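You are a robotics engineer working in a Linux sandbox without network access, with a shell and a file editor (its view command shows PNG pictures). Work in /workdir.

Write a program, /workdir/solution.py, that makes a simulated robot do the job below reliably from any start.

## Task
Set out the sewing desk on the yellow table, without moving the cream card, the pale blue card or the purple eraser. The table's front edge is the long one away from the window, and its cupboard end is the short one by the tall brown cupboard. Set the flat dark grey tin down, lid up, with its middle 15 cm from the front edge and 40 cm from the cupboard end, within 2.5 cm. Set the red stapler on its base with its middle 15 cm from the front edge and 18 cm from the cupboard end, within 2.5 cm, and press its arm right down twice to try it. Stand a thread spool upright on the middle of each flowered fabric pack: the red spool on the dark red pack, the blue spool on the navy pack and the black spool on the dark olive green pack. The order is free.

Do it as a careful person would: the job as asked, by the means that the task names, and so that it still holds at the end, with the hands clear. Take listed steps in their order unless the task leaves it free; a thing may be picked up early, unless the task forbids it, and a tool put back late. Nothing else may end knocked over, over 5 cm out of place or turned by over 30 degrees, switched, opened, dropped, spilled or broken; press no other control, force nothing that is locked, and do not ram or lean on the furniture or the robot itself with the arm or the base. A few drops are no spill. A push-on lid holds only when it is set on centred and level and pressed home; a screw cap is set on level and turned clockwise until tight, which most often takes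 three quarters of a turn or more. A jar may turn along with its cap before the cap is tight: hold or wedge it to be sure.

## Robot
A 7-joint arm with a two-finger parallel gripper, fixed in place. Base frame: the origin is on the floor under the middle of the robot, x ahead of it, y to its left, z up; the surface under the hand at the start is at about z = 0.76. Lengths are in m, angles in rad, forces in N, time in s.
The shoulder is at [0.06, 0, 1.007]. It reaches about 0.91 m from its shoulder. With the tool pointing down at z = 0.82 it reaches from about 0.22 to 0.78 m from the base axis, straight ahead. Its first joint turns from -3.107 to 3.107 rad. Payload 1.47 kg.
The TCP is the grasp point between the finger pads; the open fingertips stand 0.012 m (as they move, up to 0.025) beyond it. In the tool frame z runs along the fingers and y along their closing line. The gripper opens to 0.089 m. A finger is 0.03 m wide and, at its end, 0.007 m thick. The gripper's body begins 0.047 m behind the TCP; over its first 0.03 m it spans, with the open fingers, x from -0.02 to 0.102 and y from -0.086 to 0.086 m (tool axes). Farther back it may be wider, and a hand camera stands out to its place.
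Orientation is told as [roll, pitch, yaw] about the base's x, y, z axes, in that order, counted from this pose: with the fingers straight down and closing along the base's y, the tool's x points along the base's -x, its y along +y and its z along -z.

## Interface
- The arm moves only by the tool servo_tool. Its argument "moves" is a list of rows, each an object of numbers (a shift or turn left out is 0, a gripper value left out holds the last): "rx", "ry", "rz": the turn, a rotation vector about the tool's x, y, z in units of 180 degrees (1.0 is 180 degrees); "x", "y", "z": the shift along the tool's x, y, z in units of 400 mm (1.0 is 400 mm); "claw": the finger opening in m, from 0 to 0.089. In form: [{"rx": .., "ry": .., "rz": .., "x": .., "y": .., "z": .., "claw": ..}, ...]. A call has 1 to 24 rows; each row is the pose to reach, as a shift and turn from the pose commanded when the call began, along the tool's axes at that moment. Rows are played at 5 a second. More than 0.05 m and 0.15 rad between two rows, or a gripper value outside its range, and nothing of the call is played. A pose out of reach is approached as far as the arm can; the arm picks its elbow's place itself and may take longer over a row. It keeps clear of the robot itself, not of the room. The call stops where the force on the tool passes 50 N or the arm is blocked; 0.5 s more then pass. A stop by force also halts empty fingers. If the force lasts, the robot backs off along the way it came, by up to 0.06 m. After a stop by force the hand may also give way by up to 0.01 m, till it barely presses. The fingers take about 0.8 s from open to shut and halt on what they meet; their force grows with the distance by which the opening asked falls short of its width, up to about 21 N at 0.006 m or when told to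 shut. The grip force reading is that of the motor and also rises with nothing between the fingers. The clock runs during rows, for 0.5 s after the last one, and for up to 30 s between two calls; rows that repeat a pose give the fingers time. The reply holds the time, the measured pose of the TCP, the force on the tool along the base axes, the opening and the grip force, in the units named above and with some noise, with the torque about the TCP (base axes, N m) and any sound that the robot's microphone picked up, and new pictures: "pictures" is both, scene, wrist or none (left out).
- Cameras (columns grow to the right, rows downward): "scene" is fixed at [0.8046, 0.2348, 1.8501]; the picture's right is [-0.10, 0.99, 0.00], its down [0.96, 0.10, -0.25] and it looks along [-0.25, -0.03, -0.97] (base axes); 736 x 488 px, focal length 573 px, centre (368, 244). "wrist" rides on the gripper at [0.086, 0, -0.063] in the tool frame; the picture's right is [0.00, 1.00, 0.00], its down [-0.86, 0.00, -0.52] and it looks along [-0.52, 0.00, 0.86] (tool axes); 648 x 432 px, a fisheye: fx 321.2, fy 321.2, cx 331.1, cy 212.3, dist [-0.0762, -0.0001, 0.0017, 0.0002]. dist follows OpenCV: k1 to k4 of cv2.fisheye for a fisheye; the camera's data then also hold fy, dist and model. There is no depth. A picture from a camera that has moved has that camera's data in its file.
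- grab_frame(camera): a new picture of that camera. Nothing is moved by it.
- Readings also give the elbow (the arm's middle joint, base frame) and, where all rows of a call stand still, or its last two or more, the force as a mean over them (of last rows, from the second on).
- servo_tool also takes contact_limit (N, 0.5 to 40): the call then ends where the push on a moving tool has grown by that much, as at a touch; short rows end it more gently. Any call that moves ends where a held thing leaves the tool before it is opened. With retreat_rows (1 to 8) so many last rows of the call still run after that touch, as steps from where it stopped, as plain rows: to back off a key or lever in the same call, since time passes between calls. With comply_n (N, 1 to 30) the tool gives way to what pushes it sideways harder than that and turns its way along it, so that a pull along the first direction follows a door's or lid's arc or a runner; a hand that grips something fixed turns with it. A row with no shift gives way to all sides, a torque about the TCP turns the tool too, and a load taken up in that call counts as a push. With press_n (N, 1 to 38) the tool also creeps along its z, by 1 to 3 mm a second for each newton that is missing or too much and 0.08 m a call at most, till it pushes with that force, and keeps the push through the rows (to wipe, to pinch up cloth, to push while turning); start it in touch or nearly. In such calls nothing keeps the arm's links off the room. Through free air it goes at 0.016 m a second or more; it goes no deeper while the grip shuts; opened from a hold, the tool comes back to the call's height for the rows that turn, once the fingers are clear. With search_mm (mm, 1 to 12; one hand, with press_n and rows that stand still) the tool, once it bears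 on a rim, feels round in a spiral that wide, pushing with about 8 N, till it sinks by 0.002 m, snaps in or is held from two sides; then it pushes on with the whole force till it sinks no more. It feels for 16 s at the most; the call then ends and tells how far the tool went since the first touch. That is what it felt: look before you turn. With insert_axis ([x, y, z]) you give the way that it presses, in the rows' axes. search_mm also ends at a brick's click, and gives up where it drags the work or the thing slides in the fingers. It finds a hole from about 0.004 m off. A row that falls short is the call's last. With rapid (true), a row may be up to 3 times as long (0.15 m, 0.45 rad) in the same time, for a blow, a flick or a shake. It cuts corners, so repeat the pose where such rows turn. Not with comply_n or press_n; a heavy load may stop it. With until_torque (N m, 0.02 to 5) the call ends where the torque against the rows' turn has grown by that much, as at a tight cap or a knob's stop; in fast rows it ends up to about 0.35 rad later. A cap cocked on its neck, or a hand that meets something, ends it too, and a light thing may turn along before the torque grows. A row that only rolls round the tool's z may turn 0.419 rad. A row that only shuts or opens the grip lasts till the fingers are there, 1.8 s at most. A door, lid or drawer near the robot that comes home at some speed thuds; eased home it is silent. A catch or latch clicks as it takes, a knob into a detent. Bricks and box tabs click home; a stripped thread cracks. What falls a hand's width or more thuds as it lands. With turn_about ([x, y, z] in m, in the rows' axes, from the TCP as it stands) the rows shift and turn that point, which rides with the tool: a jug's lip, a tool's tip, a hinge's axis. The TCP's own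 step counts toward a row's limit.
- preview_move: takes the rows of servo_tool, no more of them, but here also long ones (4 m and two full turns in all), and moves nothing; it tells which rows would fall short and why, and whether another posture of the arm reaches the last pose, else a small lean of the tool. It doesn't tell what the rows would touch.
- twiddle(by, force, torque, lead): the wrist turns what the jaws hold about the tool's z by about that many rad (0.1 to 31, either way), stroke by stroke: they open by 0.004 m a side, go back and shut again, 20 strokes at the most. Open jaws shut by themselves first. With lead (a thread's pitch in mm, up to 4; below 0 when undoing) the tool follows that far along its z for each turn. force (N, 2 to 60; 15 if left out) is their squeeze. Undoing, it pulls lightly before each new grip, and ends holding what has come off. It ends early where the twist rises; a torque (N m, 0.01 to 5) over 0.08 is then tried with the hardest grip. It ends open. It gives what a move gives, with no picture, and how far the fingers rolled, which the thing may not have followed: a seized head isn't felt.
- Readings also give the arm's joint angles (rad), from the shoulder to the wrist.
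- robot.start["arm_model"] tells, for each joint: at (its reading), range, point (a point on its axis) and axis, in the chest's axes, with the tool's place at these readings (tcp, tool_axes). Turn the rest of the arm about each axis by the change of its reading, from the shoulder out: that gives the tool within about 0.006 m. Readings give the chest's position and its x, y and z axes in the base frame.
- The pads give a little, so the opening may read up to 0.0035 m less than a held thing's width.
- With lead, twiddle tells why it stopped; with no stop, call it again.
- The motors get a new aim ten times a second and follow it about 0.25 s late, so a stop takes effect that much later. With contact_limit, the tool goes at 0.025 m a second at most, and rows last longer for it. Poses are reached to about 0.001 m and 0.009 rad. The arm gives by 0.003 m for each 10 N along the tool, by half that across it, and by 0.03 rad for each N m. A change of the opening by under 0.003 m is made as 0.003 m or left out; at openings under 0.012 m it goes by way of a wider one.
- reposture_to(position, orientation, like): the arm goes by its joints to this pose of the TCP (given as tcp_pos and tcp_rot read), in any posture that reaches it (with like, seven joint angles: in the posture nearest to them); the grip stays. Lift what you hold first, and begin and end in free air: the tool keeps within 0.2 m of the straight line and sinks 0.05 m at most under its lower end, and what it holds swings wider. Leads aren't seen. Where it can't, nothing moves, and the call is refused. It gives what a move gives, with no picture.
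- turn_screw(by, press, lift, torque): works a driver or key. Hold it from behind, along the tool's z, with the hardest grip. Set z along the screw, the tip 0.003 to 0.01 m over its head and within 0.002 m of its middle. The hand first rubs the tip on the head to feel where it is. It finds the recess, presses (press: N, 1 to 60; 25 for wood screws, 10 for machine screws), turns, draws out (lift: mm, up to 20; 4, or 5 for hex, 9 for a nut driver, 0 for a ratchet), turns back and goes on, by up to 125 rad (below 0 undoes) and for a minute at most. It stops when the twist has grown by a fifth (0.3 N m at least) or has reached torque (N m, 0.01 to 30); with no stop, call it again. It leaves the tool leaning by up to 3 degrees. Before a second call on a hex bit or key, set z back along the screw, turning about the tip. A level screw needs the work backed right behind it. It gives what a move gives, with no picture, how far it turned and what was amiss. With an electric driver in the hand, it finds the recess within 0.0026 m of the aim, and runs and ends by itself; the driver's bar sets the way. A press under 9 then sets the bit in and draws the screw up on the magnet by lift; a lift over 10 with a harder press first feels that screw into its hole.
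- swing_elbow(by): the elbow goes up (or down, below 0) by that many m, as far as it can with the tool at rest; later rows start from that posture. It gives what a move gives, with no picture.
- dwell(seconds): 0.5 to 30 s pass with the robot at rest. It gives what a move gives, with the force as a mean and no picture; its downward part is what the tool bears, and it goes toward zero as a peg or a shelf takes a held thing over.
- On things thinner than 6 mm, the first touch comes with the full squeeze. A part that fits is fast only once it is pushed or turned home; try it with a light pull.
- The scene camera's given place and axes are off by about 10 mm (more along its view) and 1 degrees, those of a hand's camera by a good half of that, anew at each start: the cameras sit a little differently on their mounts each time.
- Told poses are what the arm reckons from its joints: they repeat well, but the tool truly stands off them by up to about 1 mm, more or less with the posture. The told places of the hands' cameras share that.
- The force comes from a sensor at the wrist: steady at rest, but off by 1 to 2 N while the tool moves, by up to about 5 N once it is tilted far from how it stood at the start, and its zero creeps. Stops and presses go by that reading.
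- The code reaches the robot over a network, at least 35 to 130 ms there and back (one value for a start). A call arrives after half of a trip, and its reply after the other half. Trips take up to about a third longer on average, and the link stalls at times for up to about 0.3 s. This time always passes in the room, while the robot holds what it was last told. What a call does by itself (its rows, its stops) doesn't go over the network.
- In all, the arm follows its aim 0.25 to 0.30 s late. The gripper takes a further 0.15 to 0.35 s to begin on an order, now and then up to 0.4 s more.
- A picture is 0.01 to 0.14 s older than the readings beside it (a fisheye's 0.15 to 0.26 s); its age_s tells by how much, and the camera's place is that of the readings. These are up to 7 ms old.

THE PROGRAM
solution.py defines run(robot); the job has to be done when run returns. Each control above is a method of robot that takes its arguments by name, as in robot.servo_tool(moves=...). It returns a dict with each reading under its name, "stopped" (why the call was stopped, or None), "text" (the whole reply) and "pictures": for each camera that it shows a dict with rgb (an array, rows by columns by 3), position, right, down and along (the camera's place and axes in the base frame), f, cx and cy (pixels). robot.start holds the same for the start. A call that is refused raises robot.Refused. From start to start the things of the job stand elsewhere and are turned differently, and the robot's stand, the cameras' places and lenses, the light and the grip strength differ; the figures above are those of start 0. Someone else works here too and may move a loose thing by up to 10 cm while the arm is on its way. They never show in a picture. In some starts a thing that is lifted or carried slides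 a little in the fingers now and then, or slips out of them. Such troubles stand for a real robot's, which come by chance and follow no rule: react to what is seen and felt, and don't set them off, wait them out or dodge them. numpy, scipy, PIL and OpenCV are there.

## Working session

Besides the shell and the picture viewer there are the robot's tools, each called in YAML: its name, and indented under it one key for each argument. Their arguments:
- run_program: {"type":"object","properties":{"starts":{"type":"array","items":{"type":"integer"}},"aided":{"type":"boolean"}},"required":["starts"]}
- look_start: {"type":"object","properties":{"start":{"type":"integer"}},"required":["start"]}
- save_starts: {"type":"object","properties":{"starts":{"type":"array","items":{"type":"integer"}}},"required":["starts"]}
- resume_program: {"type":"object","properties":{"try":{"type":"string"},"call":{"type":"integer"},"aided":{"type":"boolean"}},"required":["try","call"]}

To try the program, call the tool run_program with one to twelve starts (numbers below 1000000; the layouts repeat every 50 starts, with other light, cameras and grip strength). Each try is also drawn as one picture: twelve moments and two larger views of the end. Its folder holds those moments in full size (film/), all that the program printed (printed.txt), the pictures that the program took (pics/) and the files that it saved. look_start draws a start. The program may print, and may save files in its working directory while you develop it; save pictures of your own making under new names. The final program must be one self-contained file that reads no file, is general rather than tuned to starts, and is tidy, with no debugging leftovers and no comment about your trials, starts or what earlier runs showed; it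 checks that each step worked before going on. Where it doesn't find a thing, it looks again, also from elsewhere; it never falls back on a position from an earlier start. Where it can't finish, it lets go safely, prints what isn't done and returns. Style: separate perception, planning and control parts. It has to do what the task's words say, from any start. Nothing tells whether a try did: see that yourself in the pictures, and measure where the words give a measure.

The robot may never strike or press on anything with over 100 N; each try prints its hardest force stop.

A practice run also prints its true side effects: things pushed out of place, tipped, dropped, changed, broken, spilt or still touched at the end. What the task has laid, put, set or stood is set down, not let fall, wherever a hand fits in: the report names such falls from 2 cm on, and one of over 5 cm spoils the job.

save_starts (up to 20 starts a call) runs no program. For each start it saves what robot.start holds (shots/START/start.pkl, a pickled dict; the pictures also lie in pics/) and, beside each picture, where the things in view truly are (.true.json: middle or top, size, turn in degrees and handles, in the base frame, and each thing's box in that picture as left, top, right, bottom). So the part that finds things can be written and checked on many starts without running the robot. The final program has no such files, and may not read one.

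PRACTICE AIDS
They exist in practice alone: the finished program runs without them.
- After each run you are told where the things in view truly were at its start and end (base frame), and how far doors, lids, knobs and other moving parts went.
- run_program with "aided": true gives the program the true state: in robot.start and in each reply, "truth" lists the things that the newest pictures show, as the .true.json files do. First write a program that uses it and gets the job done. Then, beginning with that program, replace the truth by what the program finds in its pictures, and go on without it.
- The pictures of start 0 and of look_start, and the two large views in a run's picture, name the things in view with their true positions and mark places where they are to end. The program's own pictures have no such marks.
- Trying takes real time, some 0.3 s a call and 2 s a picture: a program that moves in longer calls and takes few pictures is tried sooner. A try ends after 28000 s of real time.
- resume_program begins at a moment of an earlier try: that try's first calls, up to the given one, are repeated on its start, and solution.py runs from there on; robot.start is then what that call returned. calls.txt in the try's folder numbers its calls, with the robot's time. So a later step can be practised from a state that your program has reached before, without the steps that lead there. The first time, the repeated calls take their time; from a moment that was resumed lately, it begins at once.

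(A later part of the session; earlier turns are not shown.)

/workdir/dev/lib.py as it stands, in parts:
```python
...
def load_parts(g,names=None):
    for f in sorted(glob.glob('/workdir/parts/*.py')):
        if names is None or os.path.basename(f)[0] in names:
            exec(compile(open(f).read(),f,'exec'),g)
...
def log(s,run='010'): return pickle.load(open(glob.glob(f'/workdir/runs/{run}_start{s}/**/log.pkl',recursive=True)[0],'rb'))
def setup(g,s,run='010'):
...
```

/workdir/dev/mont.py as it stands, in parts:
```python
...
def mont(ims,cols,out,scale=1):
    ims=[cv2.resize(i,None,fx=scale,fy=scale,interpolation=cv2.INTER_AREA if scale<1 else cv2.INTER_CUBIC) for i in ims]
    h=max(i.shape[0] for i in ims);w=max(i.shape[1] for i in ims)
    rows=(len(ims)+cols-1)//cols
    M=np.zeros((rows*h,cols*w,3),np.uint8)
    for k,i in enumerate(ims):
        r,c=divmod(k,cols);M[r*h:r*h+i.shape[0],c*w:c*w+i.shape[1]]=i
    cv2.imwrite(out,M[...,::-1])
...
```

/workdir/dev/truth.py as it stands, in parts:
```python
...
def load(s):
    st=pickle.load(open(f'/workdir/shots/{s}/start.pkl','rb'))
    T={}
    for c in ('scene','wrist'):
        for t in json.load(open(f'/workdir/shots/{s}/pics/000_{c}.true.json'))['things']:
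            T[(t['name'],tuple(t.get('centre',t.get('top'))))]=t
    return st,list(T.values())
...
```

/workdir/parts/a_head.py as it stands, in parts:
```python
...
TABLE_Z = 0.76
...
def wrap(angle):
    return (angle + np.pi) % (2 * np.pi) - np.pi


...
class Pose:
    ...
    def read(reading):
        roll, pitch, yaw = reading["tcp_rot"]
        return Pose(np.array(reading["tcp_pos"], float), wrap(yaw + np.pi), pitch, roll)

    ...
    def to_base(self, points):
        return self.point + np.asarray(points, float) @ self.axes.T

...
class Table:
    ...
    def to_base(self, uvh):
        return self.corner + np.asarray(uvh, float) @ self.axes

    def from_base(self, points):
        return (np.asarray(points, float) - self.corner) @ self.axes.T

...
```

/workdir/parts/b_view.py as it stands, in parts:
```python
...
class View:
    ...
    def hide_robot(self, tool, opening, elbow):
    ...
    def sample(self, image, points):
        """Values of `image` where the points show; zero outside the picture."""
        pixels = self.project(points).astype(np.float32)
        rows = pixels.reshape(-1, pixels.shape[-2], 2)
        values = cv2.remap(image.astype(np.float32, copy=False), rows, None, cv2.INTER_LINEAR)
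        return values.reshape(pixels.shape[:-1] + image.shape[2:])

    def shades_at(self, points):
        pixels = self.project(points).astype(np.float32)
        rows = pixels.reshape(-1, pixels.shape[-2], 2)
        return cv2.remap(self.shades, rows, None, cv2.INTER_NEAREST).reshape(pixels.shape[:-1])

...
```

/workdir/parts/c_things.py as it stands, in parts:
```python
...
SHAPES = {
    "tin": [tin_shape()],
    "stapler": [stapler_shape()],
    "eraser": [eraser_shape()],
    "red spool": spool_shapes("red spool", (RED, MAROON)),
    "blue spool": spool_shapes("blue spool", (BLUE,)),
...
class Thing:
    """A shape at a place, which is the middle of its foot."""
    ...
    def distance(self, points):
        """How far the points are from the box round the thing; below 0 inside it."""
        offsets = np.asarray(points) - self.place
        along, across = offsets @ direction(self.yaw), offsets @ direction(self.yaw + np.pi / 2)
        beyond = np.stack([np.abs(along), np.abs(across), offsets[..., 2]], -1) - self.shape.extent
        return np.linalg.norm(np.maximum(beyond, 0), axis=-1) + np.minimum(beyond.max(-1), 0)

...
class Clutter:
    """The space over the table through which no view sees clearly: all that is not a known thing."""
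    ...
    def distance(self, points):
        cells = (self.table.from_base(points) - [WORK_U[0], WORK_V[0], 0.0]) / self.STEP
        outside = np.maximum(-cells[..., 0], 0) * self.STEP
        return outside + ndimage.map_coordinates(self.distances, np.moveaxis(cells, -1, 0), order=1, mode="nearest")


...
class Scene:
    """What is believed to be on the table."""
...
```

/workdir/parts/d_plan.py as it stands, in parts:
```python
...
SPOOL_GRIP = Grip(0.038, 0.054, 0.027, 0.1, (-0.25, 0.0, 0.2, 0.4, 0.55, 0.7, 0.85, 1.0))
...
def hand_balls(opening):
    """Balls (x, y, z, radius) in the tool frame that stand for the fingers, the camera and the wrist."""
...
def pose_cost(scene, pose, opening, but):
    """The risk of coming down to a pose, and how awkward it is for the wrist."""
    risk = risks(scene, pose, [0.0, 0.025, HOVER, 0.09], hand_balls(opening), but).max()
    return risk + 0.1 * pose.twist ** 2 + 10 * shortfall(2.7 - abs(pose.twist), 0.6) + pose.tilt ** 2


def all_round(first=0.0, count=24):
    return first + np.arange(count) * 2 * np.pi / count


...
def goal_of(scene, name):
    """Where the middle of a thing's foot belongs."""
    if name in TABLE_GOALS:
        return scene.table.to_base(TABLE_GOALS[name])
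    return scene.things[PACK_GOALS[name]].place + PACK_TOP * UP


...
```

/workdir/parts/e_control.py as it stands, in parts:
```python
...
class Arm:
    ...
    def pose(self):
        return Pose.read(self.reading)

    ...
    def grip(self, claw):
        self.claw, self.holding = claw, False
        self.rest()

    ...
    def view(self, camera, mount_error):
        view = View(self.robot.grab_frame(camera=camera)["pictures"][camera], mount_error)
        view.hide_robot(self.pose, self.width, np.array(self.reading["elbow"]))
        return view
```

```bash
cd /workdir; python3 - <<'E'
import pickle,numpy as np
for s in (1,26):
  d=pickle.load(open(f'runs/012_start{s}/trace.pkl','rb'))
  last=None
  for i,(n,o,k,r) in enumerate(d['calls']):
    q=np.array(r['joint angles'])
    if r['t']<(150 if s==1 else 400) and (last is None or np.abs(q-last).max()>.2): print(i,n[:4],k,round(r['t'],1),r['tcp_pos'],r['tcp_rot'],np.round(q,2),np.round(r['elbow'],2)); last=q
  print()
d=pickle.load(open('shots/0/start.pkl','rb'))
print(d['arm_model'])
E
cat runs/012_start26/events.txt | cut -c1-200
```

```text
0 serv 6 1.8 [0.417, -0.1619, 1.1299] [0.0, 0.0, 0.004] [-0.72 -0.28  0.24  1.85  0.07  1.56  2.65] [0.04 0.03 1.3 ]
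1 repo 0 6.1 [0.3291, -0.1741, 1.1299] [0.0, 0.449, 2.843] [-0.6  -0.87 -0.05  2.42  0.12  1.18 -0.36] [-0.1   0.11  1.23]
2 serv 7 8.1 [0.3288, -0.1741, 1.0658] [0.0, 0.449, 2.841] [-0.59 -0.92 -0.06  2.62  0.12  1.01 -0.38] [-0.11  0.11  1.23]
3 serv 12 11.4 [0.5646, -0.0087, 1.1217] [-0.002, 0.539, 3.14] [-0.41 -0.33  0.34  2.12  0.19  0.8  -0.16] [0.02 0.04 1.3 ]
4 serv 11 14.4 [0.7814, 0.0135, 1.1063] [0.004, 0.702, 3.042] [-0.27  0.39  0.38  1.45 -0.39  0.65  0.36] [ 0.22 -0.02  1.26]
5 serv 11 17.3 [0.6887, 0.2092, 1.0607] [-0.002, 0.558, -2.847] [-0.22  0.28  0.61  1.69 -0.29  0.67  0.21] [0.19 0.   1.28]
6 serv 11 20.2 [0.5791, 0.4377, 1.0592] [-0.004, 0.599, -2.447] [ 0.08  0.35  0.71  1.66 -0.39  0.63  0.25] [0.2  0.05 1.27]
7 serv 15 24.1 [0.4095, 0.2529, 1.0616] [0.003, 0.203, -1.239] [-0.48 -0.34  0.86  1.99  0.46  1.39 -1.64] [0.02 0.06 1.3 ]
8 serv 24 29.7 [0.3979, 0.1572, 1.0686] [-0.002, 0.106, 2.019] [-0.92 -0.86  0.94  2.07  0.57  1.59  0.99] [-0.03  0.19  1.22]
10 serv 14 43.7 [0.5473, -0.0926, 0.8472] [-0.005, 1.003, 1.826] [-1.68 -1.27  1.81  2.31  0.44  0.49  1.3 ] [0.14 0.28 1.08]
15 serv 24 57.8 [0.7258, -0.0343, 0.8471] [-0.005, 1.0, 2.876] [-2.46 -0.84  2.32  2.1  -0.16 -0.55  0.78] [0.27 0.12 1.18]
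32 serv 24 88.5 [0.4402, 0.2053, 0.9102] [0.002, 0.181, -1.627] [-2.24 -0.42  2.45  1.77 -2.63 -1.03  1.63] [0.18 0.1  1.26]
33 serv 8 90.8 [0.3779, 0.257, 0.8522] [-0.002, 0.005, -1.234] [-1.9  -0.53  2.37  1.84 -2.69 -0.95  1.5 ] [0.15 0.16 1.24]
38 serv 24 105.3 [0.3821, 0.0109, 0.8246] [0.0, 0.002, -2.468] [-2.14 -0.45  1.94  2.26 -2.54 -0.8   1.87] [0.18 0.1  1.26]
39 serv 21 110.0 [0.3865, -0.1702, 0.8399] [0.0, 0.0, 2.883] [-2.67 -0.69  1.84  2.09 -2.33 -1.01  2.14] [0.26 0.04 1.22]
54 serv 7 132.4 [0.4269, -0.1805, 0.8721] [0.002, 0.0, 2.876] [-2.73 -0.77  1.85  1.88 -2.32 -1.16  2.22] [0.28 0.04 1.21]

0 serv 7 2.0 [0.4486, -0.112, 1.1292] [0.0, -0.001, 0.0] [-0.75 -0.25  0.39  1.82  0.1   1.56  2.77] [0.06 0.03 1.3 ]
1 repo 0 6.4 [0.3173, -0.1286, 1.1299] [-0.002, 0.447, 2.838] [-0.55 -1.    0.    2.47  0.12  1.24 -0.26] [-0.13  0.11  1.21]
2 serv 7 8.4 [0.3174, -0.1287, 1.0657] [-0.004, 0.447, 2.836] [-0.54 -1.07  0.    2.68  0.12  1.09 -0.27] [-0.14  0.12  1.19]
3 serv 12 11.8 [0.5538, 0.0364, 1.122] [0.002, 0.541, 3.14] [-0.4  -0.38  0.42  2.15  0.18  0.8  -0.05] [0.01 0.04 1.3 ]
4 serv 11 14.8 [0.7698, 0.0589, 1.1057] [0.005, 0.702, 3.047] [-0.29  0.38  0.49  1.49 -0.52  0.67  0.51] [ 0.21 -0.02  1.26]
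5 serv 11 17.9 [0.6774, 0.2546, 1.0604] [-0.002, 0.564, -2.847] [-0.21  0.32  0.71  1.66 -0.43  0.7   0.37] [0.19 0.01 1.27]
6 serv 11 20.9 [0.5679, 0.4836, 1.0592] [0.002, 0.6, -2.438] [ 0.13  0.47  0.8   1.53 -0.59  0.71  0.41] [0.22 0.06 1.25]
7 serv 15 24.9 [0.3981, 0.2987, 1.061] [0.001, 0.202, -1.244] [-1.16  0.46  2.02  1.96 -0.25  1.29 -0.96] [ 0.15 -0.08  1.28]
8 serv 24 30.5 [0.3865, 0.2025, 1.0681] [-0.002, 0.105, 2.017] [-1.96  0.35  2.67  2.06 -0.26  1.44  1.91] [ 0.06 -0.06  1.3 ]
10 serv 15 44.8 [0.4892, 0.0289, 0.8487] [0.002, 0.848, 2.883] [-2.06  0.16  2.14  2.67 -2.23  0.45  2.41] [ 0.09 -0.04  1.3 ]
12 serv 3 49.1 [0.488, 0.0288, 0.798] [0.003, 0.848, 2.885] [-2.   -0.18  2.16  2.6  -2.54  0.39  2.98] [0.13 0.06 1.29]
14 serv 6 53.6 [0.4876, 0.029, 0.8199] [0.003, 0.848, 2.884] [-1.94 -0.02  2.06  2.63 -2.4   0.41  2.72] [0.11 0.01 1.3 ]
15 serv 19 58.0 [0.7262, 0.0148, 0.8416] [0.002, 0.848, 2.625] [-2.46 -0.7   2.39  1.87 -1.12  0.09  1.84] [0.25 0.11 1.21]
29 serv 24 88.2 [0.5822, 0.1766, 0.9093] [0.0, 0.375, -1.819] [-2.39 -0.26  2.57  1.99  0.65  0.86 -1.52] [0.17 0.06 1.28]
30 serv 12 91.2 [0.5139, 0.2538, 0.8328] [-0.002, 0.15, -0.953] [-2.2  -0.41  2.62  1.97  0.45  0.89 -2.04] [0.17 0.11 1.26]
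35 serv 19 104.7 [0.3806, 0.0975, 0.86] [0.002, 0.149, -0.789] [-2.26  0.29  2.49  2.61 -0.06  0.84 -2.06] [ 0.06 -0.05  1.3 ]
36 serv 4 108.4 [0.3809, 0.0975, 0.7938] [0.002, 0.149, -0.789] [-2.13  0.06  2.36  2.66  0.15  0.61 -2.24] [ 0.1 -0.   1.3]
44 serv 9 121.0 [0.3803, 0.0976, 0.8689] [0.0, 0.153, -0.78] [-2.22  0.32  2.44  2.59 -0.1   0.88 -2.04] [ 0.05 -0.06  1.3 ]
45 serv 19 125.7 [0.3834, 0.1004, 0.8496] [-0.003, -0.001, -2.353] [-2.27  0.29  2.56  2.66 -0.24  0.74 -0.31] [ 0.06 -0.05  1.3 ]
56 serv 16 147.0 [0.6127, 0.4162, 0.8481] [0.003, 0.398, -1.832] [-2.2  -0.75  2.66  1.48  0.83  0.81 -1.22] [0.22 0.18 1.19]
61 serv 21 160.8 [0.7675, 0.1651, 0.8399] [0.002, 0.401, -2.618] [-2.44 -0.92  2.42  1.37  0.97  0.79 -0.85] [0.28 0.14 1.15]
74 serv 12 184.4 [0.6056, 0.3197, 0.8475] [0.0, 0.0, -2.62] [-2.03 -0.86  2.28  1.41  0.67  1.17 -0.35] [0.2  0.2  1.17]
79 serv 18 197.3 [0.6133, 0.0801, 0.8453] [0.002, -0.002, -3.14] [-2.14 -0.73  2.1   1.79  0.71  1.06 -0.31] [0.21 0.16 1.21]
97 serv 22 229.4 [0.3788, 0.2287, 0.8522] [0.002, 0.0, 1.911] [-0.91 -0.81  1.45  2.41  0.94  1.1   1.16] [-0.03  0.2   1.21]
102 serv 24 244.6 [0.461, -0.0073, 0.8592] [-0.004, 0.0, 1.48] [-1.56 -0.75  1.45  2.39  0.88  1.07  0.99] [0.11 0.2  1.23]
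104 serv 2 249.4 [0.41, -0.1177, 0.8114] [-0.003, 0.005, 1.283] [-1.83 -0.7   1.54  2.53  0.95  0.9   0.85] [0.16 0.17 1.23]
118 serv 10 269.3 [0.41, -0.118, 0.8875] [-0.002, 0.005, 1.283] [-1.67 -0.76  1.24  2.46  0.8   1.13  0.91] [0.13 0.19 1.23]
119 serv 24 275.0 [0.4221, -0.0787, 0.872] [0.002, 0.004, 2.864] [-1.33 -0.41  1.1   2.52  0.48  0.87 -0.31] [0.08 0.1  1.28]
133 serv 7 302.7 [0.3228, -0.1258, 1.0656] [0.0, 0.443, 2.843] [-0.81 -1.07  0.19  2.66  0.36  1.14 -0.47] [-0.09  0.17  1.19]
135 serv 12 308.0 [0.5609, 0.0383, 1.1209] [-0.007, 0.537, 3.133] [-0.8  -0.44  0.74  2.11  0.42  0.85 -0.21] [0.02 0.09 1.29]
136 serv 11 311.0 [0.7772, 0.0601, 1.1041] [-0.003, 0.691, 3.037] [-0.55  0.52  0.9   1.41 -0.81  0.8   0.65] [ 0.23 -0.06  1.24]
138 serv 11 317.0 [0.575, 0.4856, 1.0602] [-0.003, 0.601, -2.448] [-0.02  0.63  1.08  1.47 -0.85  0.83  0.53] [0.25 0.04 1.23]
139 serv 15 321.0 [0.4051, 0.3012, 1.0623] [-0.005, 0.204, -1.244] [-0.86  0.8   1.95  1.9  -0.59  1.44 -0.7 ] [ 0.22 -0.12  1.23]
140 serv 24 326.6 [0.3936, 0.2054, 1.0695] [0.002, 0.099, 2.012] [-1.68  0.39  2.44  2.02 -0.34  1.47  1.98] [ 0.09 -0.08  1.29]
142 serv 14 338.2 [0.3979, -0.0238, 1.0036] [-0.01, 0.495, -2.852] [-2.03  1.55  2.29  2.68 -1.11  1.4   0.44] [-0.04 -0.28  1.05]
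144 serv 10 343.6 [0.5563, 0.2, 0.9885] [-0.004, 0.395, 2.539] [-0.78  0.46  1.5   1.92 -0.91  1.22  1.63] [ 0.19 -0.06  1.27]
146 serv 9 348.4 [0.707, 0.3218, 0.9783] [-0.005, 0.597, -2.948] [-0.3   0.88  1.21  1.47 -1.32  0.96  0.96] [ 0.3  -0.02  1.18]
148 serv 9 353.1 [0.5125, 0.283, 0.9888] [-0.009, 0.401, -2.147] [-0.93  0.96  1.78  2.06 -1.01  1.05  0.19] [ 0.24 -0.16  1.18]
150 serv 9 357.8 [0.3771, 0.5111, 1.0056] [-0.004, 0.501, -2.147] [-0.27  0.72  1.57  1.92 -1.06  0.89  0.69] [ 0.26 -0.    1.23]
152 serv 17 372.0 [0.6142, 0.0793, 0.8593] [-0.002, -0.007, 2.884] [-0.81  0.86  1.23  1.75 -0.87  1.2   0.94] [ 0.26 -0.14  1.18]

{'at': [0.81385, 0.04485, 0.02251, 1.67779, -0.00105, 1.41895, -2.30523], 'range': [[-3.05433, 3.05433], [-2.02458, 2.05949], [-3.05433, 3.05433], [-0.05236, 3.15905], [-3.05433, 3.05433], [-1.65806, 3.10669], [-3.05433, 3.05433]], 'point': [[0.06, 0.0, 0.0], [0.06, 0.0, 0.0], [0.069, 0.0096, 0.2927], [0.1042, 0.0485, 0.2903], [0.3389, 0.3085, 0.3151], [0.3389, 0.3085, 0.3151], [0.3898, 0.3649, 0.2181]], 'axis': [[0.0, 0.0, 1.0], [-0.727, 0.6866, 0.0], [0.0308, 0.0327, 0.999], [-0.7423, 0.6701, 0.001], [0.6623, 0.7338, -0.1513], [-0.7424, 0.67, -0.0001], [0.0, -0.0001, -1.0]], 'slides': [False, False, False, False, False, False, False], 'tcp': [0.3898, 0.3649, 0.0683], 'tool_axes': [[-1.0, -0.0002, 0.0], [-0.0002, 1.0, -0.0001], [0.0, -0.0001, -1.0]]}
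[32] LOOK pic 9 tinn:272,544,0 star:138,520,0 erar:141,187,0 redk:486,306,-1 olik:526,456,-3 navk:373,371,2 blal:371,707,0 blul:365,610,0 redl:248,320,1
[32] TRANSFER red spool cost 3.3 tilt 0.85 twist -0.3 -0.5 goal off 0
[45]   sight red spool pic 9 moved 1.1 q 0.94
[49]   sight red spool pic 10 moved 0.7 q 0.92
[51]   closed 0.0272
[72]   set_down 0.6 push 2.41
[77]   sight red spool pic 11 moved 0.5 q 0.89
[77] TRANSFER tin cost 1.5 tilt 0.15 twist 1.7 2.1 goal off 16
[91]   sight tin pic 12 moved 2.5 q 0.90
[96]   sight tin pic 13 moved 0.5 q 0.95
[98]   closed 0.0704
[108]    call 51 stop: stopped in row 4: the force on the tool changed by as much as was asked; the commanded pos z=0.7938
[116]   set_down 9.6 push 2.14
[121]   sight tin pic 14 moved 3.9 q 0.77
[137]    call 69 stop: stopped in row 4: the force on the tool changed by as much as was asked; the commanded pos z=0.8191
[139]   press from 0.8228 reached 0.0036999999999999256
[140] TRANSFER black spool cost 0.6 tilt 0.4 twist 0.7 0.3 goal off 0
[147]   sight black spool pic 15 moved 1.1 q 0.73
[151]   sight black spool pic 16 moved 1.8 q 0.88
[154]   closed 0.0272
[174]   set_down 2.3 push 1.8
[178]   sight black spool pic 17 moved 1.8 q 0.85
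[178] TRANSFER blue spool cost 0.0 tilt 0.0 twist 0.0 -0.1 goal off 0
[184]   sight blue spool pic 18 moved 1.1 q 0.84
[189]   sight blue spool pic 19 moved 0.7 q 0.89
[191]   closed 0.0272
[217]   set_down -2.8 push 1.84
[222]   sight blue spool pic 20 moved 2.2 q 0.88
[222] TRANSFER stapler cost 7.3 tilt 0.0 twist -1.8 -1.6 goal off 21
[229]   sight stapler pic 21 moved 2.1 q 0.76
[234]   sight stapler pic 22 moved 3.1 q 0.82
[236]   closed 0.0352
[265]   set_down -0.7 push 0.67
[269]   sight stapler pic 23 moved 2.0 q 0.65
[288]    call 151 stop: stopped in row 17: the force on the tool changed by as much as was asked; the commanded po z=0.8297
[291]   press from 0.8496 reached 0.01990000000000003
[295]    call 154 stop: stopped in row 16: the force on the tool changed by as much as was asked; the commanded po z=0.8292
[298]   press from 0.8496 reached 0.020399999999999974
[360] LOOK pic 40 tinn:143,389,0 star:172,174,0 redk:486,306,-1 olik:526,457,-3 navk:346,389,-3 blal:528,455,12 redl:487,304,11 blul:374,370,12
[360] TRANSFER blue spool cost 0.0 tilt 0.0 twist -0.4 -0.2 goal off 0
[372]   sight blue spool pic 40 moved 1.5 q 0.88
[376]   sight blue spool pic 41 moved 0.0 q 0.89
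[378]   closed 0.0272
[396]   set_down 1.5 push 2.26
[401]   sight blue spool pic 42 moved 1.1 q 0.88
[461] LOOK pic 59 tinn:143,389,0 star:172,174,0 redk:486,306,-1 olik:526,456,-3 navk:346,389,-2 blal:527,456,14 blul:347,389,12 redl:487,304,11
real 831s
```

```bash
cd /workdir; ls runs/012_start1 runs/012_start1/film runs/012_start26/film; cat dev/mont.py
```

```text
runs/012_start1:
calls.txt
events.txt
film
film.png
pics
printed.txt
solution.py
trace.pkl

runs/012_start1/film:
00_0s.png
01_30s.png
02_75s.png
03_125s.png
04_172s.png
05_244s.png
06_293s.png
07_369s.png
08_444s.png
09_488s.png
10_523s.png
11_577s.png

runs/012_start26/film:
00_0s.png
01_21s.png
02_51s.png
03_88s.png
04_119s.png
05_149s.png
06_197s.png
07_245s.png
08_305s.png
09_360s.png
10_419s.png
11_461s.png
import sys,pickle,numpy as np,cv2
def mont(ims,cols,out,scale=1):
    ims=[cv2.resize(i,None,fx=scale,fy=scale,interpolation=cv2.INTER_AREA if scale<1 else cv2.INTER_CUBIC) for i in ims]
    h=max(i.shape[0] for i in ims);w=max(i.shape[1] for i in ims)
    rows=(len(ims)+cols-1)//cols
    M=np.zeros((rows*h,cols*w,3),np.uint8)
    for k,i in enumerate(ims):
        r,c=divmod(k,cols);M[r*h:r*h+i.shape[0],c*w:c*w+i.shape[1]]=i
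    cv2.imwrite(out,M[...,::-1])
if __name__=='__main__':
    cam=sys.argv[1];a,b=int(sys.argv[2]),int(sys.argv[3])
    ims=[]
    for s in range(a,b):
        im=pickle.load(open(f'shots/{s}/start.pkl','rb'))['pictures'][cam]['rgb'].copy()
        cv2.putText(im,str(s),(5,25),0,0.9,(255,0,255),2);ims.append(im)
    mont(ims,3,sys.argv[4],float(sys.argv[5]))
```

View /workdir/runs/012_start1/film/02_75s.png

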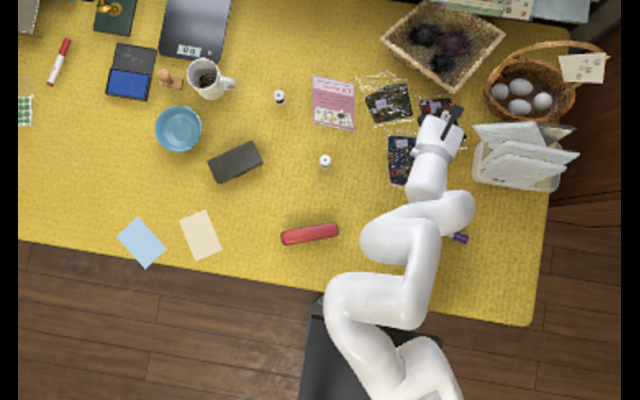

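```bash
cd /workdir; cat dev/t_hull.py dev/t_plan.py; ls dev/*.pkl; python3 - <<'E'
import json,glob
t=json.load(open(glob.glob('shots/0/pics/*scene.true.json')[0]))
t=t if isinstance(t,list) else t.get('things',t)
for x in t: print({k:v for k,v in x.items() if k!='box'})
E
```

```text
import sys;sys.path.insert(0,'/workdir/dev')
from lib import *
load_parts(globals(),'abc')
ims=[];W={}
for s in STARTS:
    L,T,V=setup(globals(),s); views=[V(i) for i in range(1,9)]; t0=time.time()
    fn=f'/tmp/things{s}.pkl'
    if os.path.exists(fn) and len(sys.argv)<2: th={n:Thing(SHAPES[n][k],p,y) for n,(k,p,y) in pickle.load(open(fn,'rb')).items()}
    else:
        th=find_things(Plan(T,views),{}); pickle.dump({n:(int(t.shape.lying),t.place,t.yaw) for n,t in th.items()},open(fn,'wb'))
    t1=time.time(); C=Clutter(T,views,list(th.values())); print(s,len(th),round(t1-t0,1),round(time.time()-t1,1))
    H=(C.filled*np.arange(1,C.filled.shape[2]+1)).max(-1)*C.STEP
    im=cv2.applyColorMap(np.uint8(np.clip(np.sqrt(H/0.37)*255,0,255)),cv2.COLORMAP_TURBO)[...,::-1].copy(); im[H==0]=230
    im=cv2.resize(im,None,fx=4,fy=4,interpolation=cv2.INTER_NEAREST)
    f=lambda P:np.int32((T.from_base(P)[...,1::-1]+0.04+.004)/.002)
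    for t in th.values(): cv2.polylines(im,[cv2.convexHull(f(t.points))],True,(0,0,0),1)
    cv2.putText(im,f"{s} rob v={T.from_base(np.zeros(3))[1]:.2f} cam {np.round(T.from_base(views[1].place)[:2],2)}",(60,15),0,.5,(0,0,0),1)
    ims.append(im)
mont(ims,3,'dev/m.png',1)
import sys;sys.path.insert(0,'/workdir/dev')
from lib import *
load_parts(globals(),'abcd')
ims=[]
for s in eval(sys.argv[1]):
    L,T,V=setup(globals(),s); views=[V(i) for i in range(1,9)]
    th={n:Thing(SHAPES[n][k],p,y) for n,(k,p,y) in pickle.load(open(f'/tmp/things{s}.pkl','rb')).items()}
    C=Clutter(T,views,list(th.values())); sc=Scene(T,th,C)
    H=(C.filled*np.arange(1,C.filled.shape[2]+1)).max(-1)*C.STEP
    im=cv2.applyColorMap(np.uint8(np.clip(np.sqrt(H/0.37)*255,0,255)),cv2.COLORMAP_TURBO)[...,::-1].copy(); im[H==0]=230
    im=cv2.resize(im,None,fx=4,fy=4,interpolation=cv2.INTER_NEAREST)
    f=lambda P:np.int32((T.from_base(P)[...,1::-1]+0.04+.004)/.002)
    for t in th.values(): cv2.polylines(im,[cv2.convexHull(f(t.points))],True,(0,0,0),1)
    out=[];t0=time.time()
    for n in ORDER:
        tr=plan_transfer(sc,n); R=plan_carry(sc,th[n],tr.pick,tr.place)
        for p in R: cv2.circle(im,tuple(map(int,f(p.point))),2,(255,0,0) if p.point[2]-tr.pick.point[2]>0.055 else (0,120,0),-1)
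        for p in (tr.pick,tr.place):
            cv2.line(im,tuple(map(int,f(p.point))),tuple(map(int,f(p.to_base([0.1,0,-.06])))),(255,0,255),2); cv2.line(im,tuple(map(int,f(p.point))),tuple(map(int,f(p.to_base([0,0,-.25])))),(0,0,0),2)
        th[n]=tr.result; cv2.polylines(im,[cv2.convexHull(f(tr.result.points))],True,(0,0,255),1)
        out.append(f"{n[:4]} c{tr.cost:.1f} t{tr.pick.tilt} tw{tr.pick.twist:.1f},{tr.place.twist:.1f} up{max(p.point[2] for p in R)-tr.pick.point[2]:.3f}")
    print(s,f'{time.time()-t0:.0f}s',' | '.join(out))
    cv2.putText(im,f"{s} rob {np.round(T.from_base(np.zeros(3))[:2],2)}",(60,15),0,.5,(0,0,0),1)
    ims.append(im)
mont(ims,3,'dev/m.png',1)
dev/cal.pkl
{'name': 'button tin', 'centre': [0.549, 0.485, 0.771], 'size': [0.128, 0.064, 0.022], 'yaw': -55.0, 'tilt': 0, 'foot_top_z': [0.76, 0.782]}
{'name': 'yellow table', 'top': [0.45, 0.52, 0.76], 'size': [1.56, 0.28], 'yaw': -90.0}
{'name': 'stapler', 'centre': [0.516, 0.131, 0.776], 'size': [0.15, 0.038, 0.032], 'yaw': -70.0, 'tilt': 0, 'foot_top_z': [0.76, 0.792]}
{'name': 'stapler arm', 'centre': [0.516, 0.13, 0.801], 'handles': [[0.502, 0.169, 0.816]], 'moves': 'turns', 'axis': [-0.94, -0.34, 0.0], 'pivot': [0.536, 0.076, 0.784], 'now': -0.0, 'shut_open': [0.0, 9.0]}
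{'name': 'thread spool', 'centre': [0.55, -0.06, 0.781], 'size': [0.028, 0.028, 0.043], 'yaw': -90.0, 'tilt': 0, 'foot_top_z': [0.76, 0.803]}
{'name': 'red fabric pack', 'centre': [0.775, -0.035, 0.766], 'size': [0.113, 0.161, 0.012], 'yaw': -72.0, 'tilt': 0, 'foot_top_z': [0.76, 0.773]}
{'name': 'thread spool', 'centre': [0.664, 0.195, 0.781], 'size': [0.028, 0.028, 0.043], 'yaw': -102.0, 'tilt': 0, 'foot_top_z': [0.76, 0.803]}
{'name': 'navy fabric pack', 'centre': [0.663, 0.032, 0.773], 'size': [0.148, 0.163, 0.012], 'yaw': -85.0, 'tilt': 6, 'foot_top_z': [0.758, 0.789]}
{'name': 'thread spool', 'centre': [0.648, 0.265, 0.781], 'size': [0.028, 0.028, 0.043], 'yaw': 0.0, 'tilt': 0, 'foot_top_z': [0.76, 0.803]}
{'name': 'olive fabric pack', 'centre': [0.815, 0.117, 0.766], 'size': [0.133, 0.154, 0.012], 'yaw': -68.0, 'tilt': 0, 'foot_top_z': [0.76, 0.773]}
{'name': 'cream gift card', 'centre': [0.394, 0.358, 0.76], 'size': [0.115, 0.076, 0.001], 'yaw': 120.0, 'tilt': 0, 'foot_top_z': [0.76, 0.761]}
{'name': 'blue gift card', 'centre': [0.342, 0.539, 0.76], 'size': [0.115, 0.076, 0.001], 'yaw': 1.0, 'tilt': 0, 'foot_top_z': [0.76, 0.761]}
{'name': 'eraser', 'centre': [0.336, -0.061, 0.766], 'size': [0.062, 0.022, 0.012], 'yaw': 163.0, 'tilt': 0, 'foot_top_z': [0.76, 0.772]}
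{'name': 'button tin lid', 'centre': [0.549, 0.485, 0.788], 'handles': [[0.52, 0.464, 0.785]], 'moves': 'turns', 'axis': [-0.57, 0.82, 0.0], 'pivot': [0.576, 0.504, 0.782], 'now': -0.0, 'shut_open': [0.0, 110.0]}
```

```bash
cd /workdir; cat > dev/showtr.py <<'E'
import sys,pickle,cv2,glob;sys.path.insert(0,'/workdir/dev')
from mont import mont
run=sys.argv[1]; idx=eval(sys.argv[2]); cols=int(sys.argv[3]) if len(sys.argv)>3 else 2; sc=float(sys.argv[4]) if len(sys.argv)>4 else 1
L=pickle.load(open(glob.glob(f'/workdir/runs/{run}/trace.pkl')[0],'rb'))['log']
ims=[]
for i in idx:
    im=cv2.imdecode(L[i]['pic']['rgb'],1).copy(); cv2.putText(im,f"{i} t{L[i]['tag']}",(5,22),0,.7,(255,0,255),2); ims.append(im)
mont(ims,cols,'/workdir/dev/m.png',sc)
E
python3 dev/showtr.py 012_start1 "[2,3,4,11]"
```

```text
(no output)
```

View /workdir/dev/m.png

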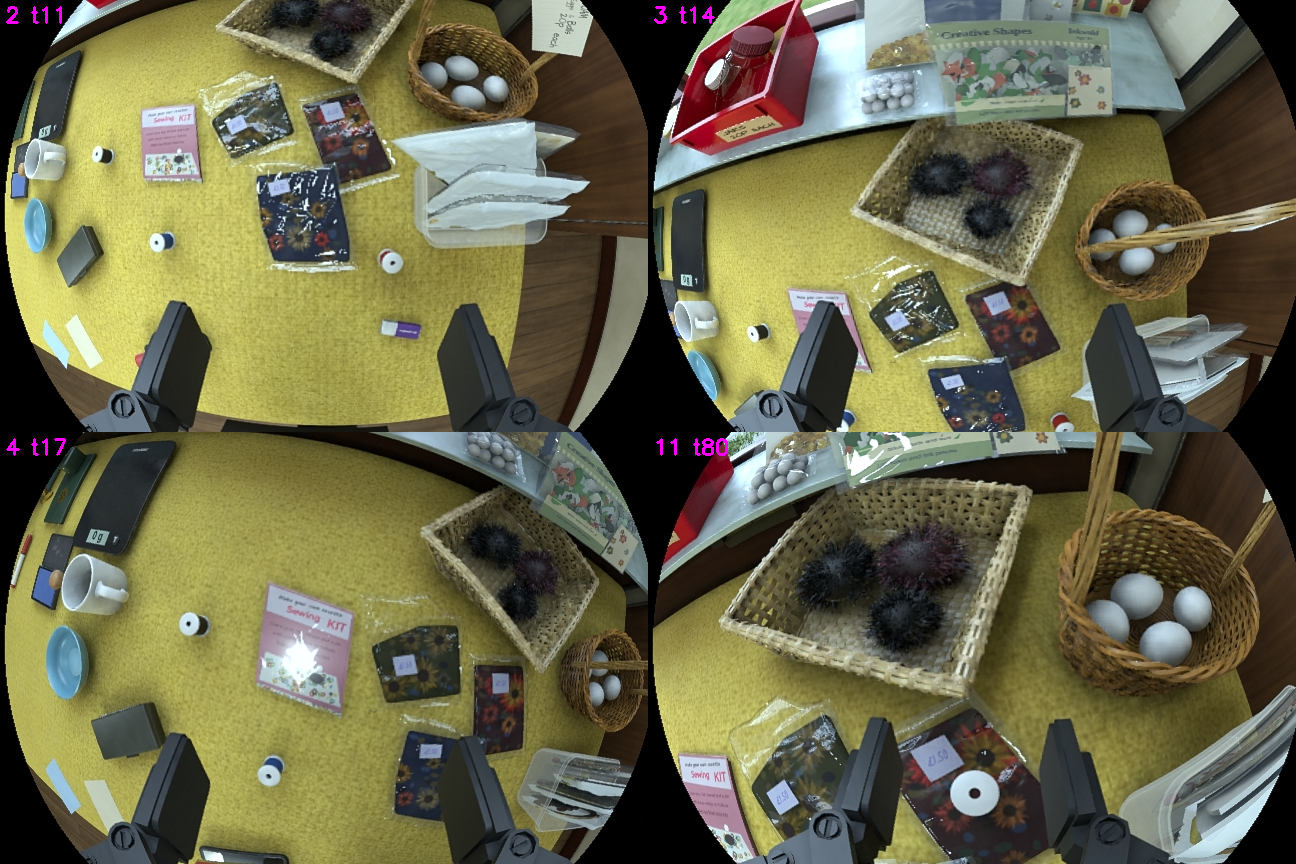

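```bash
cd /workdir; cat > dev/t_red.py <<'E'
import sys;sys.path.insert(0,'/workdir/dev')
from lib import *
load_parts(globals(),'abcd')
ims=[]
for s in [0,1,3,6,7,11]:
    L,T,V=setup(globals(),s); views=[V(i) for i in range(1,9)]
    th={n:Thing(SHAPES[n][k],p,y) for n,(k,p,y) in pickle.load(open(f'/tmp/things{s}.pkl','rb')).items()}
    C=Clutter(T,views,list(th.values())); sc=Scene(T,th,C)
    print(s,'rob',np.round(T.from_base(np.zeros(3))[:2],2))
    g=goal_of(sc,'red spool'); grip=SPOOL_GRIP
    for nm,pt,but in (('place',g,['red spool','red pack']),('pick',th['red spool'].place,['red spool'])):
      o=[]
      for tilt in grip.tilts:
        c,h=min((pose_cost(sc,grip.pose(pt,h,tilt),grip.opening,but),h) for h in all_round())
        p=grip.pose(pt,h,tilt); B=hand_balls(grip.opening); d=C.distance(p.to_base(B[:,:3]))-B[:,3]
        o.append(f"t{tilt}:c{c:.1f} h{np.degrees(wrap(h-T.angle)):.0f} d{d.min()*1000:.0f}@{B[d.argmin(),0]*100:.0f},{B[d.argmin(),2]*100:.0f}")
      print('  ',nm,' | '.join(o))
    H=(C.filled*np.arange(1,C.filled.shape[2]+1)).max(-1)*C.STEP
    im=cv2.applyColorMap(np.uint8(np.clip((H/0.32)*255,0,255)),cv2.COLORMAP_TURBO)[...,::-1].copy(); im[H==0]=230
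    im=cv2.resize(im,None,fx=4,fy=4,interpolation=cv2.INTER_NEAREST)
    f=lambda P:np.int32((T.from_base(P)[...,1::-1]+0.04+.004)/.002)
    for t in th.values(): cv2.polylines(im,[cv2.convexHull(f(t.points))],True,(0,0,0),1)
    ims.append(im)
mont(ims,2,'dev/m.png',1)
E
ls /tmp/things*.pkl | head -3; python3 dev/t_red.py
```

```text
/tmp/things0.pkl
/tmp/things1.pkl
/tmp/things10.pkl
0 rob [-0.29  0.34]
   place t-0.25:c10.1 h135 d1@0,-10 | t0.0:c30.7 h-75 d-22@0,-10 | t0.2:c12.8 h0 d-25@8,-7 | t0.4:c9.3 h-60 d-0@0,-6 | t0.55:c7.2 h-60 d6@0,-6 | t0.7:c4.2 h-45 d6@8,-7 | t0.85:c2.6 h-30 d12@8,-7 | t1.0:c2.5 h-30 d24@1,2
   pick t-0.25:c0.1 h0 d33@8,-10 | t0.0:c0.0 h0 d45@8,-7 | t0.2:c0.1 h15 d68@8,-7 | t0.4:c0.2 h15 d77@8,-7 | t0.55:c0.3 h15 d85@8,-7 | t0.7:c0.5 h15 d96@8,-7 | t0.85:c0.7 h0 d109@8,-7 | t1.0:c1.0 h0 d109@1,2
1 rob [-0.24  0.34]
   place t-0.25:c10.4 h135 d2@0,-10 | t0.0:c12.8 h-30 d-24@8,-7 | t0.2:c12.0 h-45 d-15@8,-7 | t0.4:c9.5 h-45 d-13@8,-7 | t0.55:c9.2 h-60 d-5@8,-7 | t0.7:c7.6 h-15 d-5@8,-7 | t0.85:c3.4 h-15 d9@8,-7 | t1.0:c1.4 h-15 d25@8,-7
   pick t-0.25:c0.2 h60 d40@0,-6 | t0.0:c0.2 h60 d38@0,-6 | t0.2:c0.2 h-75 d33@8,-7 | t0.4:c0.2 h-60 d38@8,-7 | t0.55:c0.4 h-60 d50@8,-7 | t0.7:c0.6 h-75 d64@8,-7 | t0.85:c0.9 h-75 d76@8,-7 | t1.0:c1.2 h-90 d76@1,2
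3 rob [-0.29  0.34]
   place t-0.25:c10.0 h135 d2@0,-10 | t0.0:c32.0 h0 d-28@8,-10 | t0.2:c13.1 h-45 d-15@8,-7 | t0.4:c9.2 h-60 d-1@8,-10 | t0.55:c7.9 h-60 d9@8,-10 | t0.7:c7.2 h-75 d7@0,-6 | t0.85:c3.6 h-15 d10@0,-6 | t1.0:c2.3 h-45 d21@8,-7
   pick t-0.25:c0.1 h0 d76@8,-10 | t0.0:c0.0 h0 d87@8,-7 | t0.2:c0.0 h0 d98@8,-7 | t0.4:c0.2 h0 d111@8,-7 | t0.55:c0.3 h0 d122@8,-7 | t0.7:c0.5 h0 d134@8,-7 | t0.85:c0.7 h0 d148@8,-7 | t1.0:c1.0 h0 d148@1,2
6 rob [-0.29  0.34]
   place t-0.25:c12.1 h135 d8@0,-10 | t0.0:c39.7 h60 d-18@0,-10 | t0.2:c15.3 h-15 d-25@8,-7 | t0.4:c8.3 h-45 d-1@8,-7 | t0.55:c4.6 h-60 d7@8,-7 | t0.7:c4.8 h-60 d5@8,-7 | t0.85:c2.6 h-30 d12@8,-7 | t1.0:c1.8 h-30 d23@0,-3
   pick t-0.25:c4.0 h120 d19@0,-10 | t0.0:c9.1 h45 d-7@0,-6 | t0.2:c7.3 h-90 d-4@0,-6 | t0.4:c5.1 h-90 d2@0,-6 | t0.55:c3.9 h-75 d6@8,-7 | t0.7:c1.6 h-75 d16@8,-7 | t0.85:c0.7 h-15 d29@8,-7 | t1.0:c1.0 h-15 d42@1,2
7 rob [-0.24  0.39]
   place t-0.25:c13.5 h120 d-11@0,-6 | t0.0:c15.6 h0 d-30@4,-8 | t0.2:c10.9 h-45 d-9@4,-8 | t0.4:c9.5 h-45 d-4@8,-10 | t0.55:c7.6 h-60 d-3@8,-7 | t0.7:c7.5 h-60 d-5@8,-7 | t0.85:c5.4 h-45 d2@0,-6 | t1.0:c5.1 h-45 d4@0,-6
   pick t-0.25:c4.9 h120 d22@0,-10 | t0.0:c10.8 h-75 d-14@8,-7 | t0.2:c7.7 h45 d-7@0,-6 | t0.4:c4.5 h-90 d9@8,-7 | t0.55:c2.1 h-90 d15@8,-7 | t0.7:c1.8 h-90 d15@8,-7 | t0.85:c1.4 h-45 d22@8,-7 | t1.0:c1.1 h-60 d35@8,-7
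11 rob [-0.24  0.34]
   place t-0.25:c11.7 h135 d-0@0,-10 | t0.0:c14.0 h-30 d-28@8,-10 | t0.2:c12.8 h-45 d-16@8,-10 | t0.4:c11.9 h-45 d-15@8,-7 | t0.55:c9.9 h-45 d-14@8,-7 | t0.7:c8.3 h-45 d-8@8,-7 | t0.85:c4.7 h-30 d4@8,-7 | t1.0:c2.6 h-30 d19@8,-7
   pick t-0.25:c1.4 h-135 d32@0,-6 | t0.0:c0.8 h15 d27@8,-7 | t0.2:c0.1 h30 d39@0,-6 | t0.4:c0.2 h30 d43@8,-7 | t0.55:c0.3 h15 d39@8,-7 | t0.7:c0.5 h15 d47@8,-7 | t0.85:c0.7 h15 d58@8,-7 | t1.0:c1.0 h15 d67@1,2
```

View /workdir/dev/m.png

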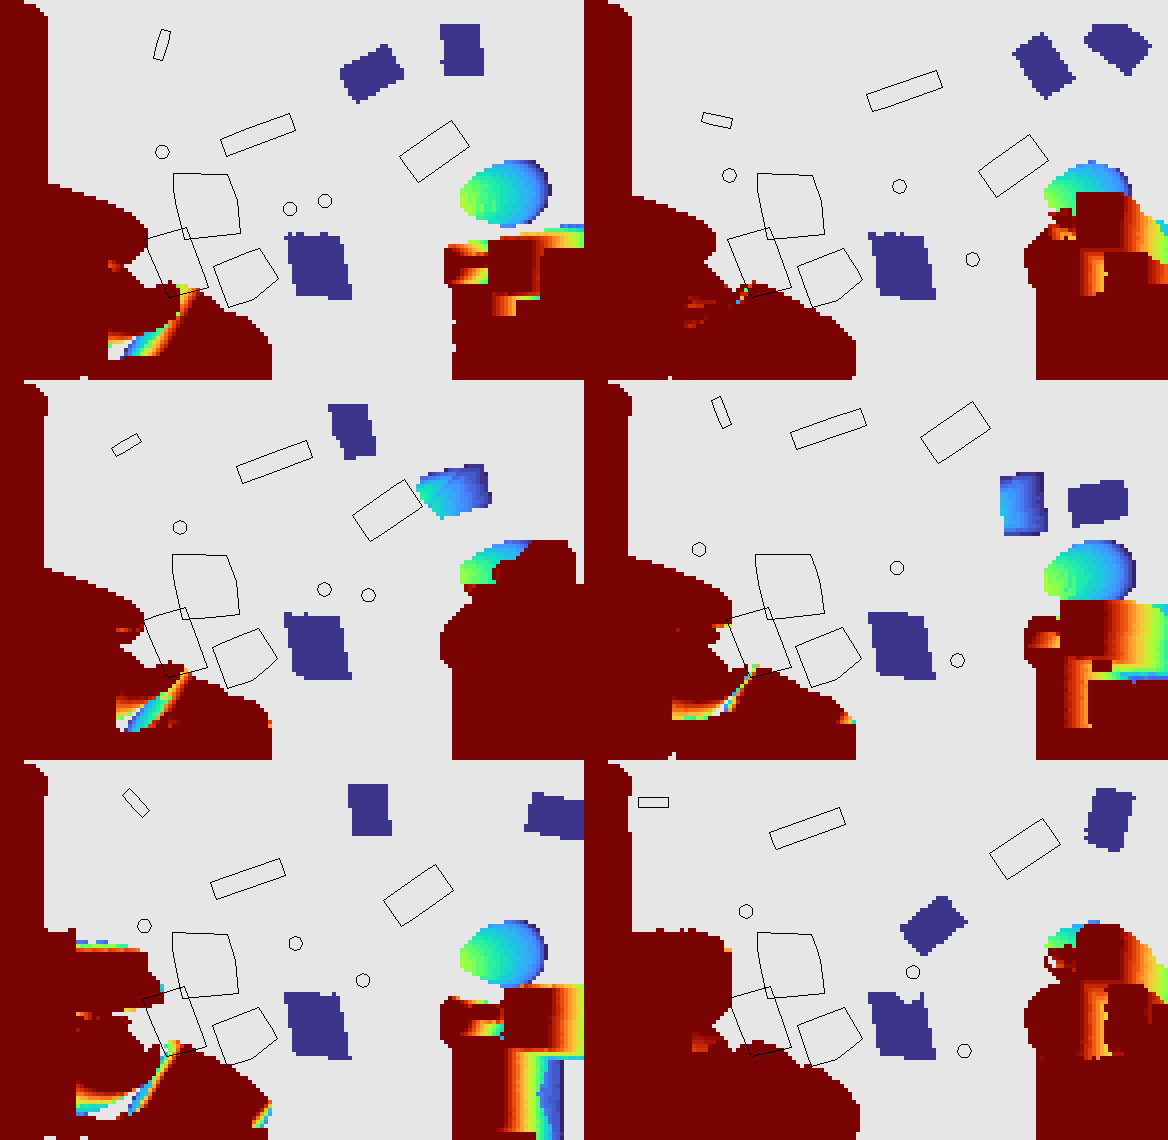

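```bash
cd /workdir; cat >> dev/lib.py <<'E'
def trace(g,run):
    import numpy as np,cv2
    d=pickle.load(open(glob.glob(f'/workdir/runs/{run}/trace.pkl')[0],'rb')); L=d['log']
    looks=[i for i,l in enumerate(L) if 'things' in l]; err=L[looks[0]]['err']; T=g['Table'](*L[looks[0]]['table'])
    def V(i):
        v=g['View'](dict(L[i]['pic'],rgb=cv2.imdecode(L[i]['pic']['rgb'],1)),err[L[i]['cam']]); r=L[i]['reading']
        v.hide_robot(g['Pose'].read(r),r['gripper_width'],np.array(r['elbow'])); return v
    def TH(k=0): return {n:g['Thing'](g['SHAPES'][n][a],p,y) for n,(a,p,y) in L[looks[k]]['things'].items()}
    return L,T,V,TH,looks,d['calls']
E
cat > dev/t_stereo.py <<'E'
import sys;sys.path.insert(0,'/workdir/dev')
from lib import *
load_parts(globals(),'abcd')
def surface_heights(view, others):
    rays = view.rays(np.moveaxis(np.indices(view.shades.shape[::-1])[:, ::2, ::2], 0, -1).swapaxes(0, 1))
    def texture(seen, points):
        light = np.log(seen.sample(cv2.GaussianBlur(seen.colour[..., 1],(0,0),0.8), points) + 0.05)
        light -= cv2.GaussianBlur(light, (0, 0), 2.5)
        return light / np.sqrt(cv2.GaussianBlur(light ** 2, (0, 0), 3) + 0.02**2) * (seen.shades_at(points) != HIDDEN)
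    own = texture(view, view.place + rays)
    heights = np.arange(0, 0.3, 0.003)
    sc=[]
    for h in heights:
        points = view.place + rays * ((TABLE_Z + h - view.place[2]) / np.minimum(rays[..., 2:], -0.05))
        sc.append(np.max([cv2.GaussianBlur(own * texture(o, points), (0, 0), 3) for o in others],axis=0))
    sc=np.array(sc)
    return heights[sc.argmax(0)], sc.max(0)
ims=[]
L,T,V,TH,looks,_=trace(globals(),sys.argv[1])
vs={i:V(i) for i in (0,2,3,4,5)}
for i,o in ((2,(3,4)),(3,(2,4))):
    t0=time.time(); h,s=surface_heights(vs[i],[vs[k] for k in o]); print(time.time()-t0)
    im=cv2.applyColorMap(np.uint8(np.clip(h/0.3*255,0,255)),cv2.COLORMAP_TURBO)[...,::-1].copy(); im[s<0.65]=255
    ims+= [np.uint8(np.clip(vs[i].colour*150,0,255)),cv2.resize(im,None,fx=2,fy=2,interpolation=0)]
mont(ims,2,'dev/m.png',1)
E
python3 dev/t_stereo.py 012_start1
```

```text
2.1741714477539062
2.1201882362365723
```

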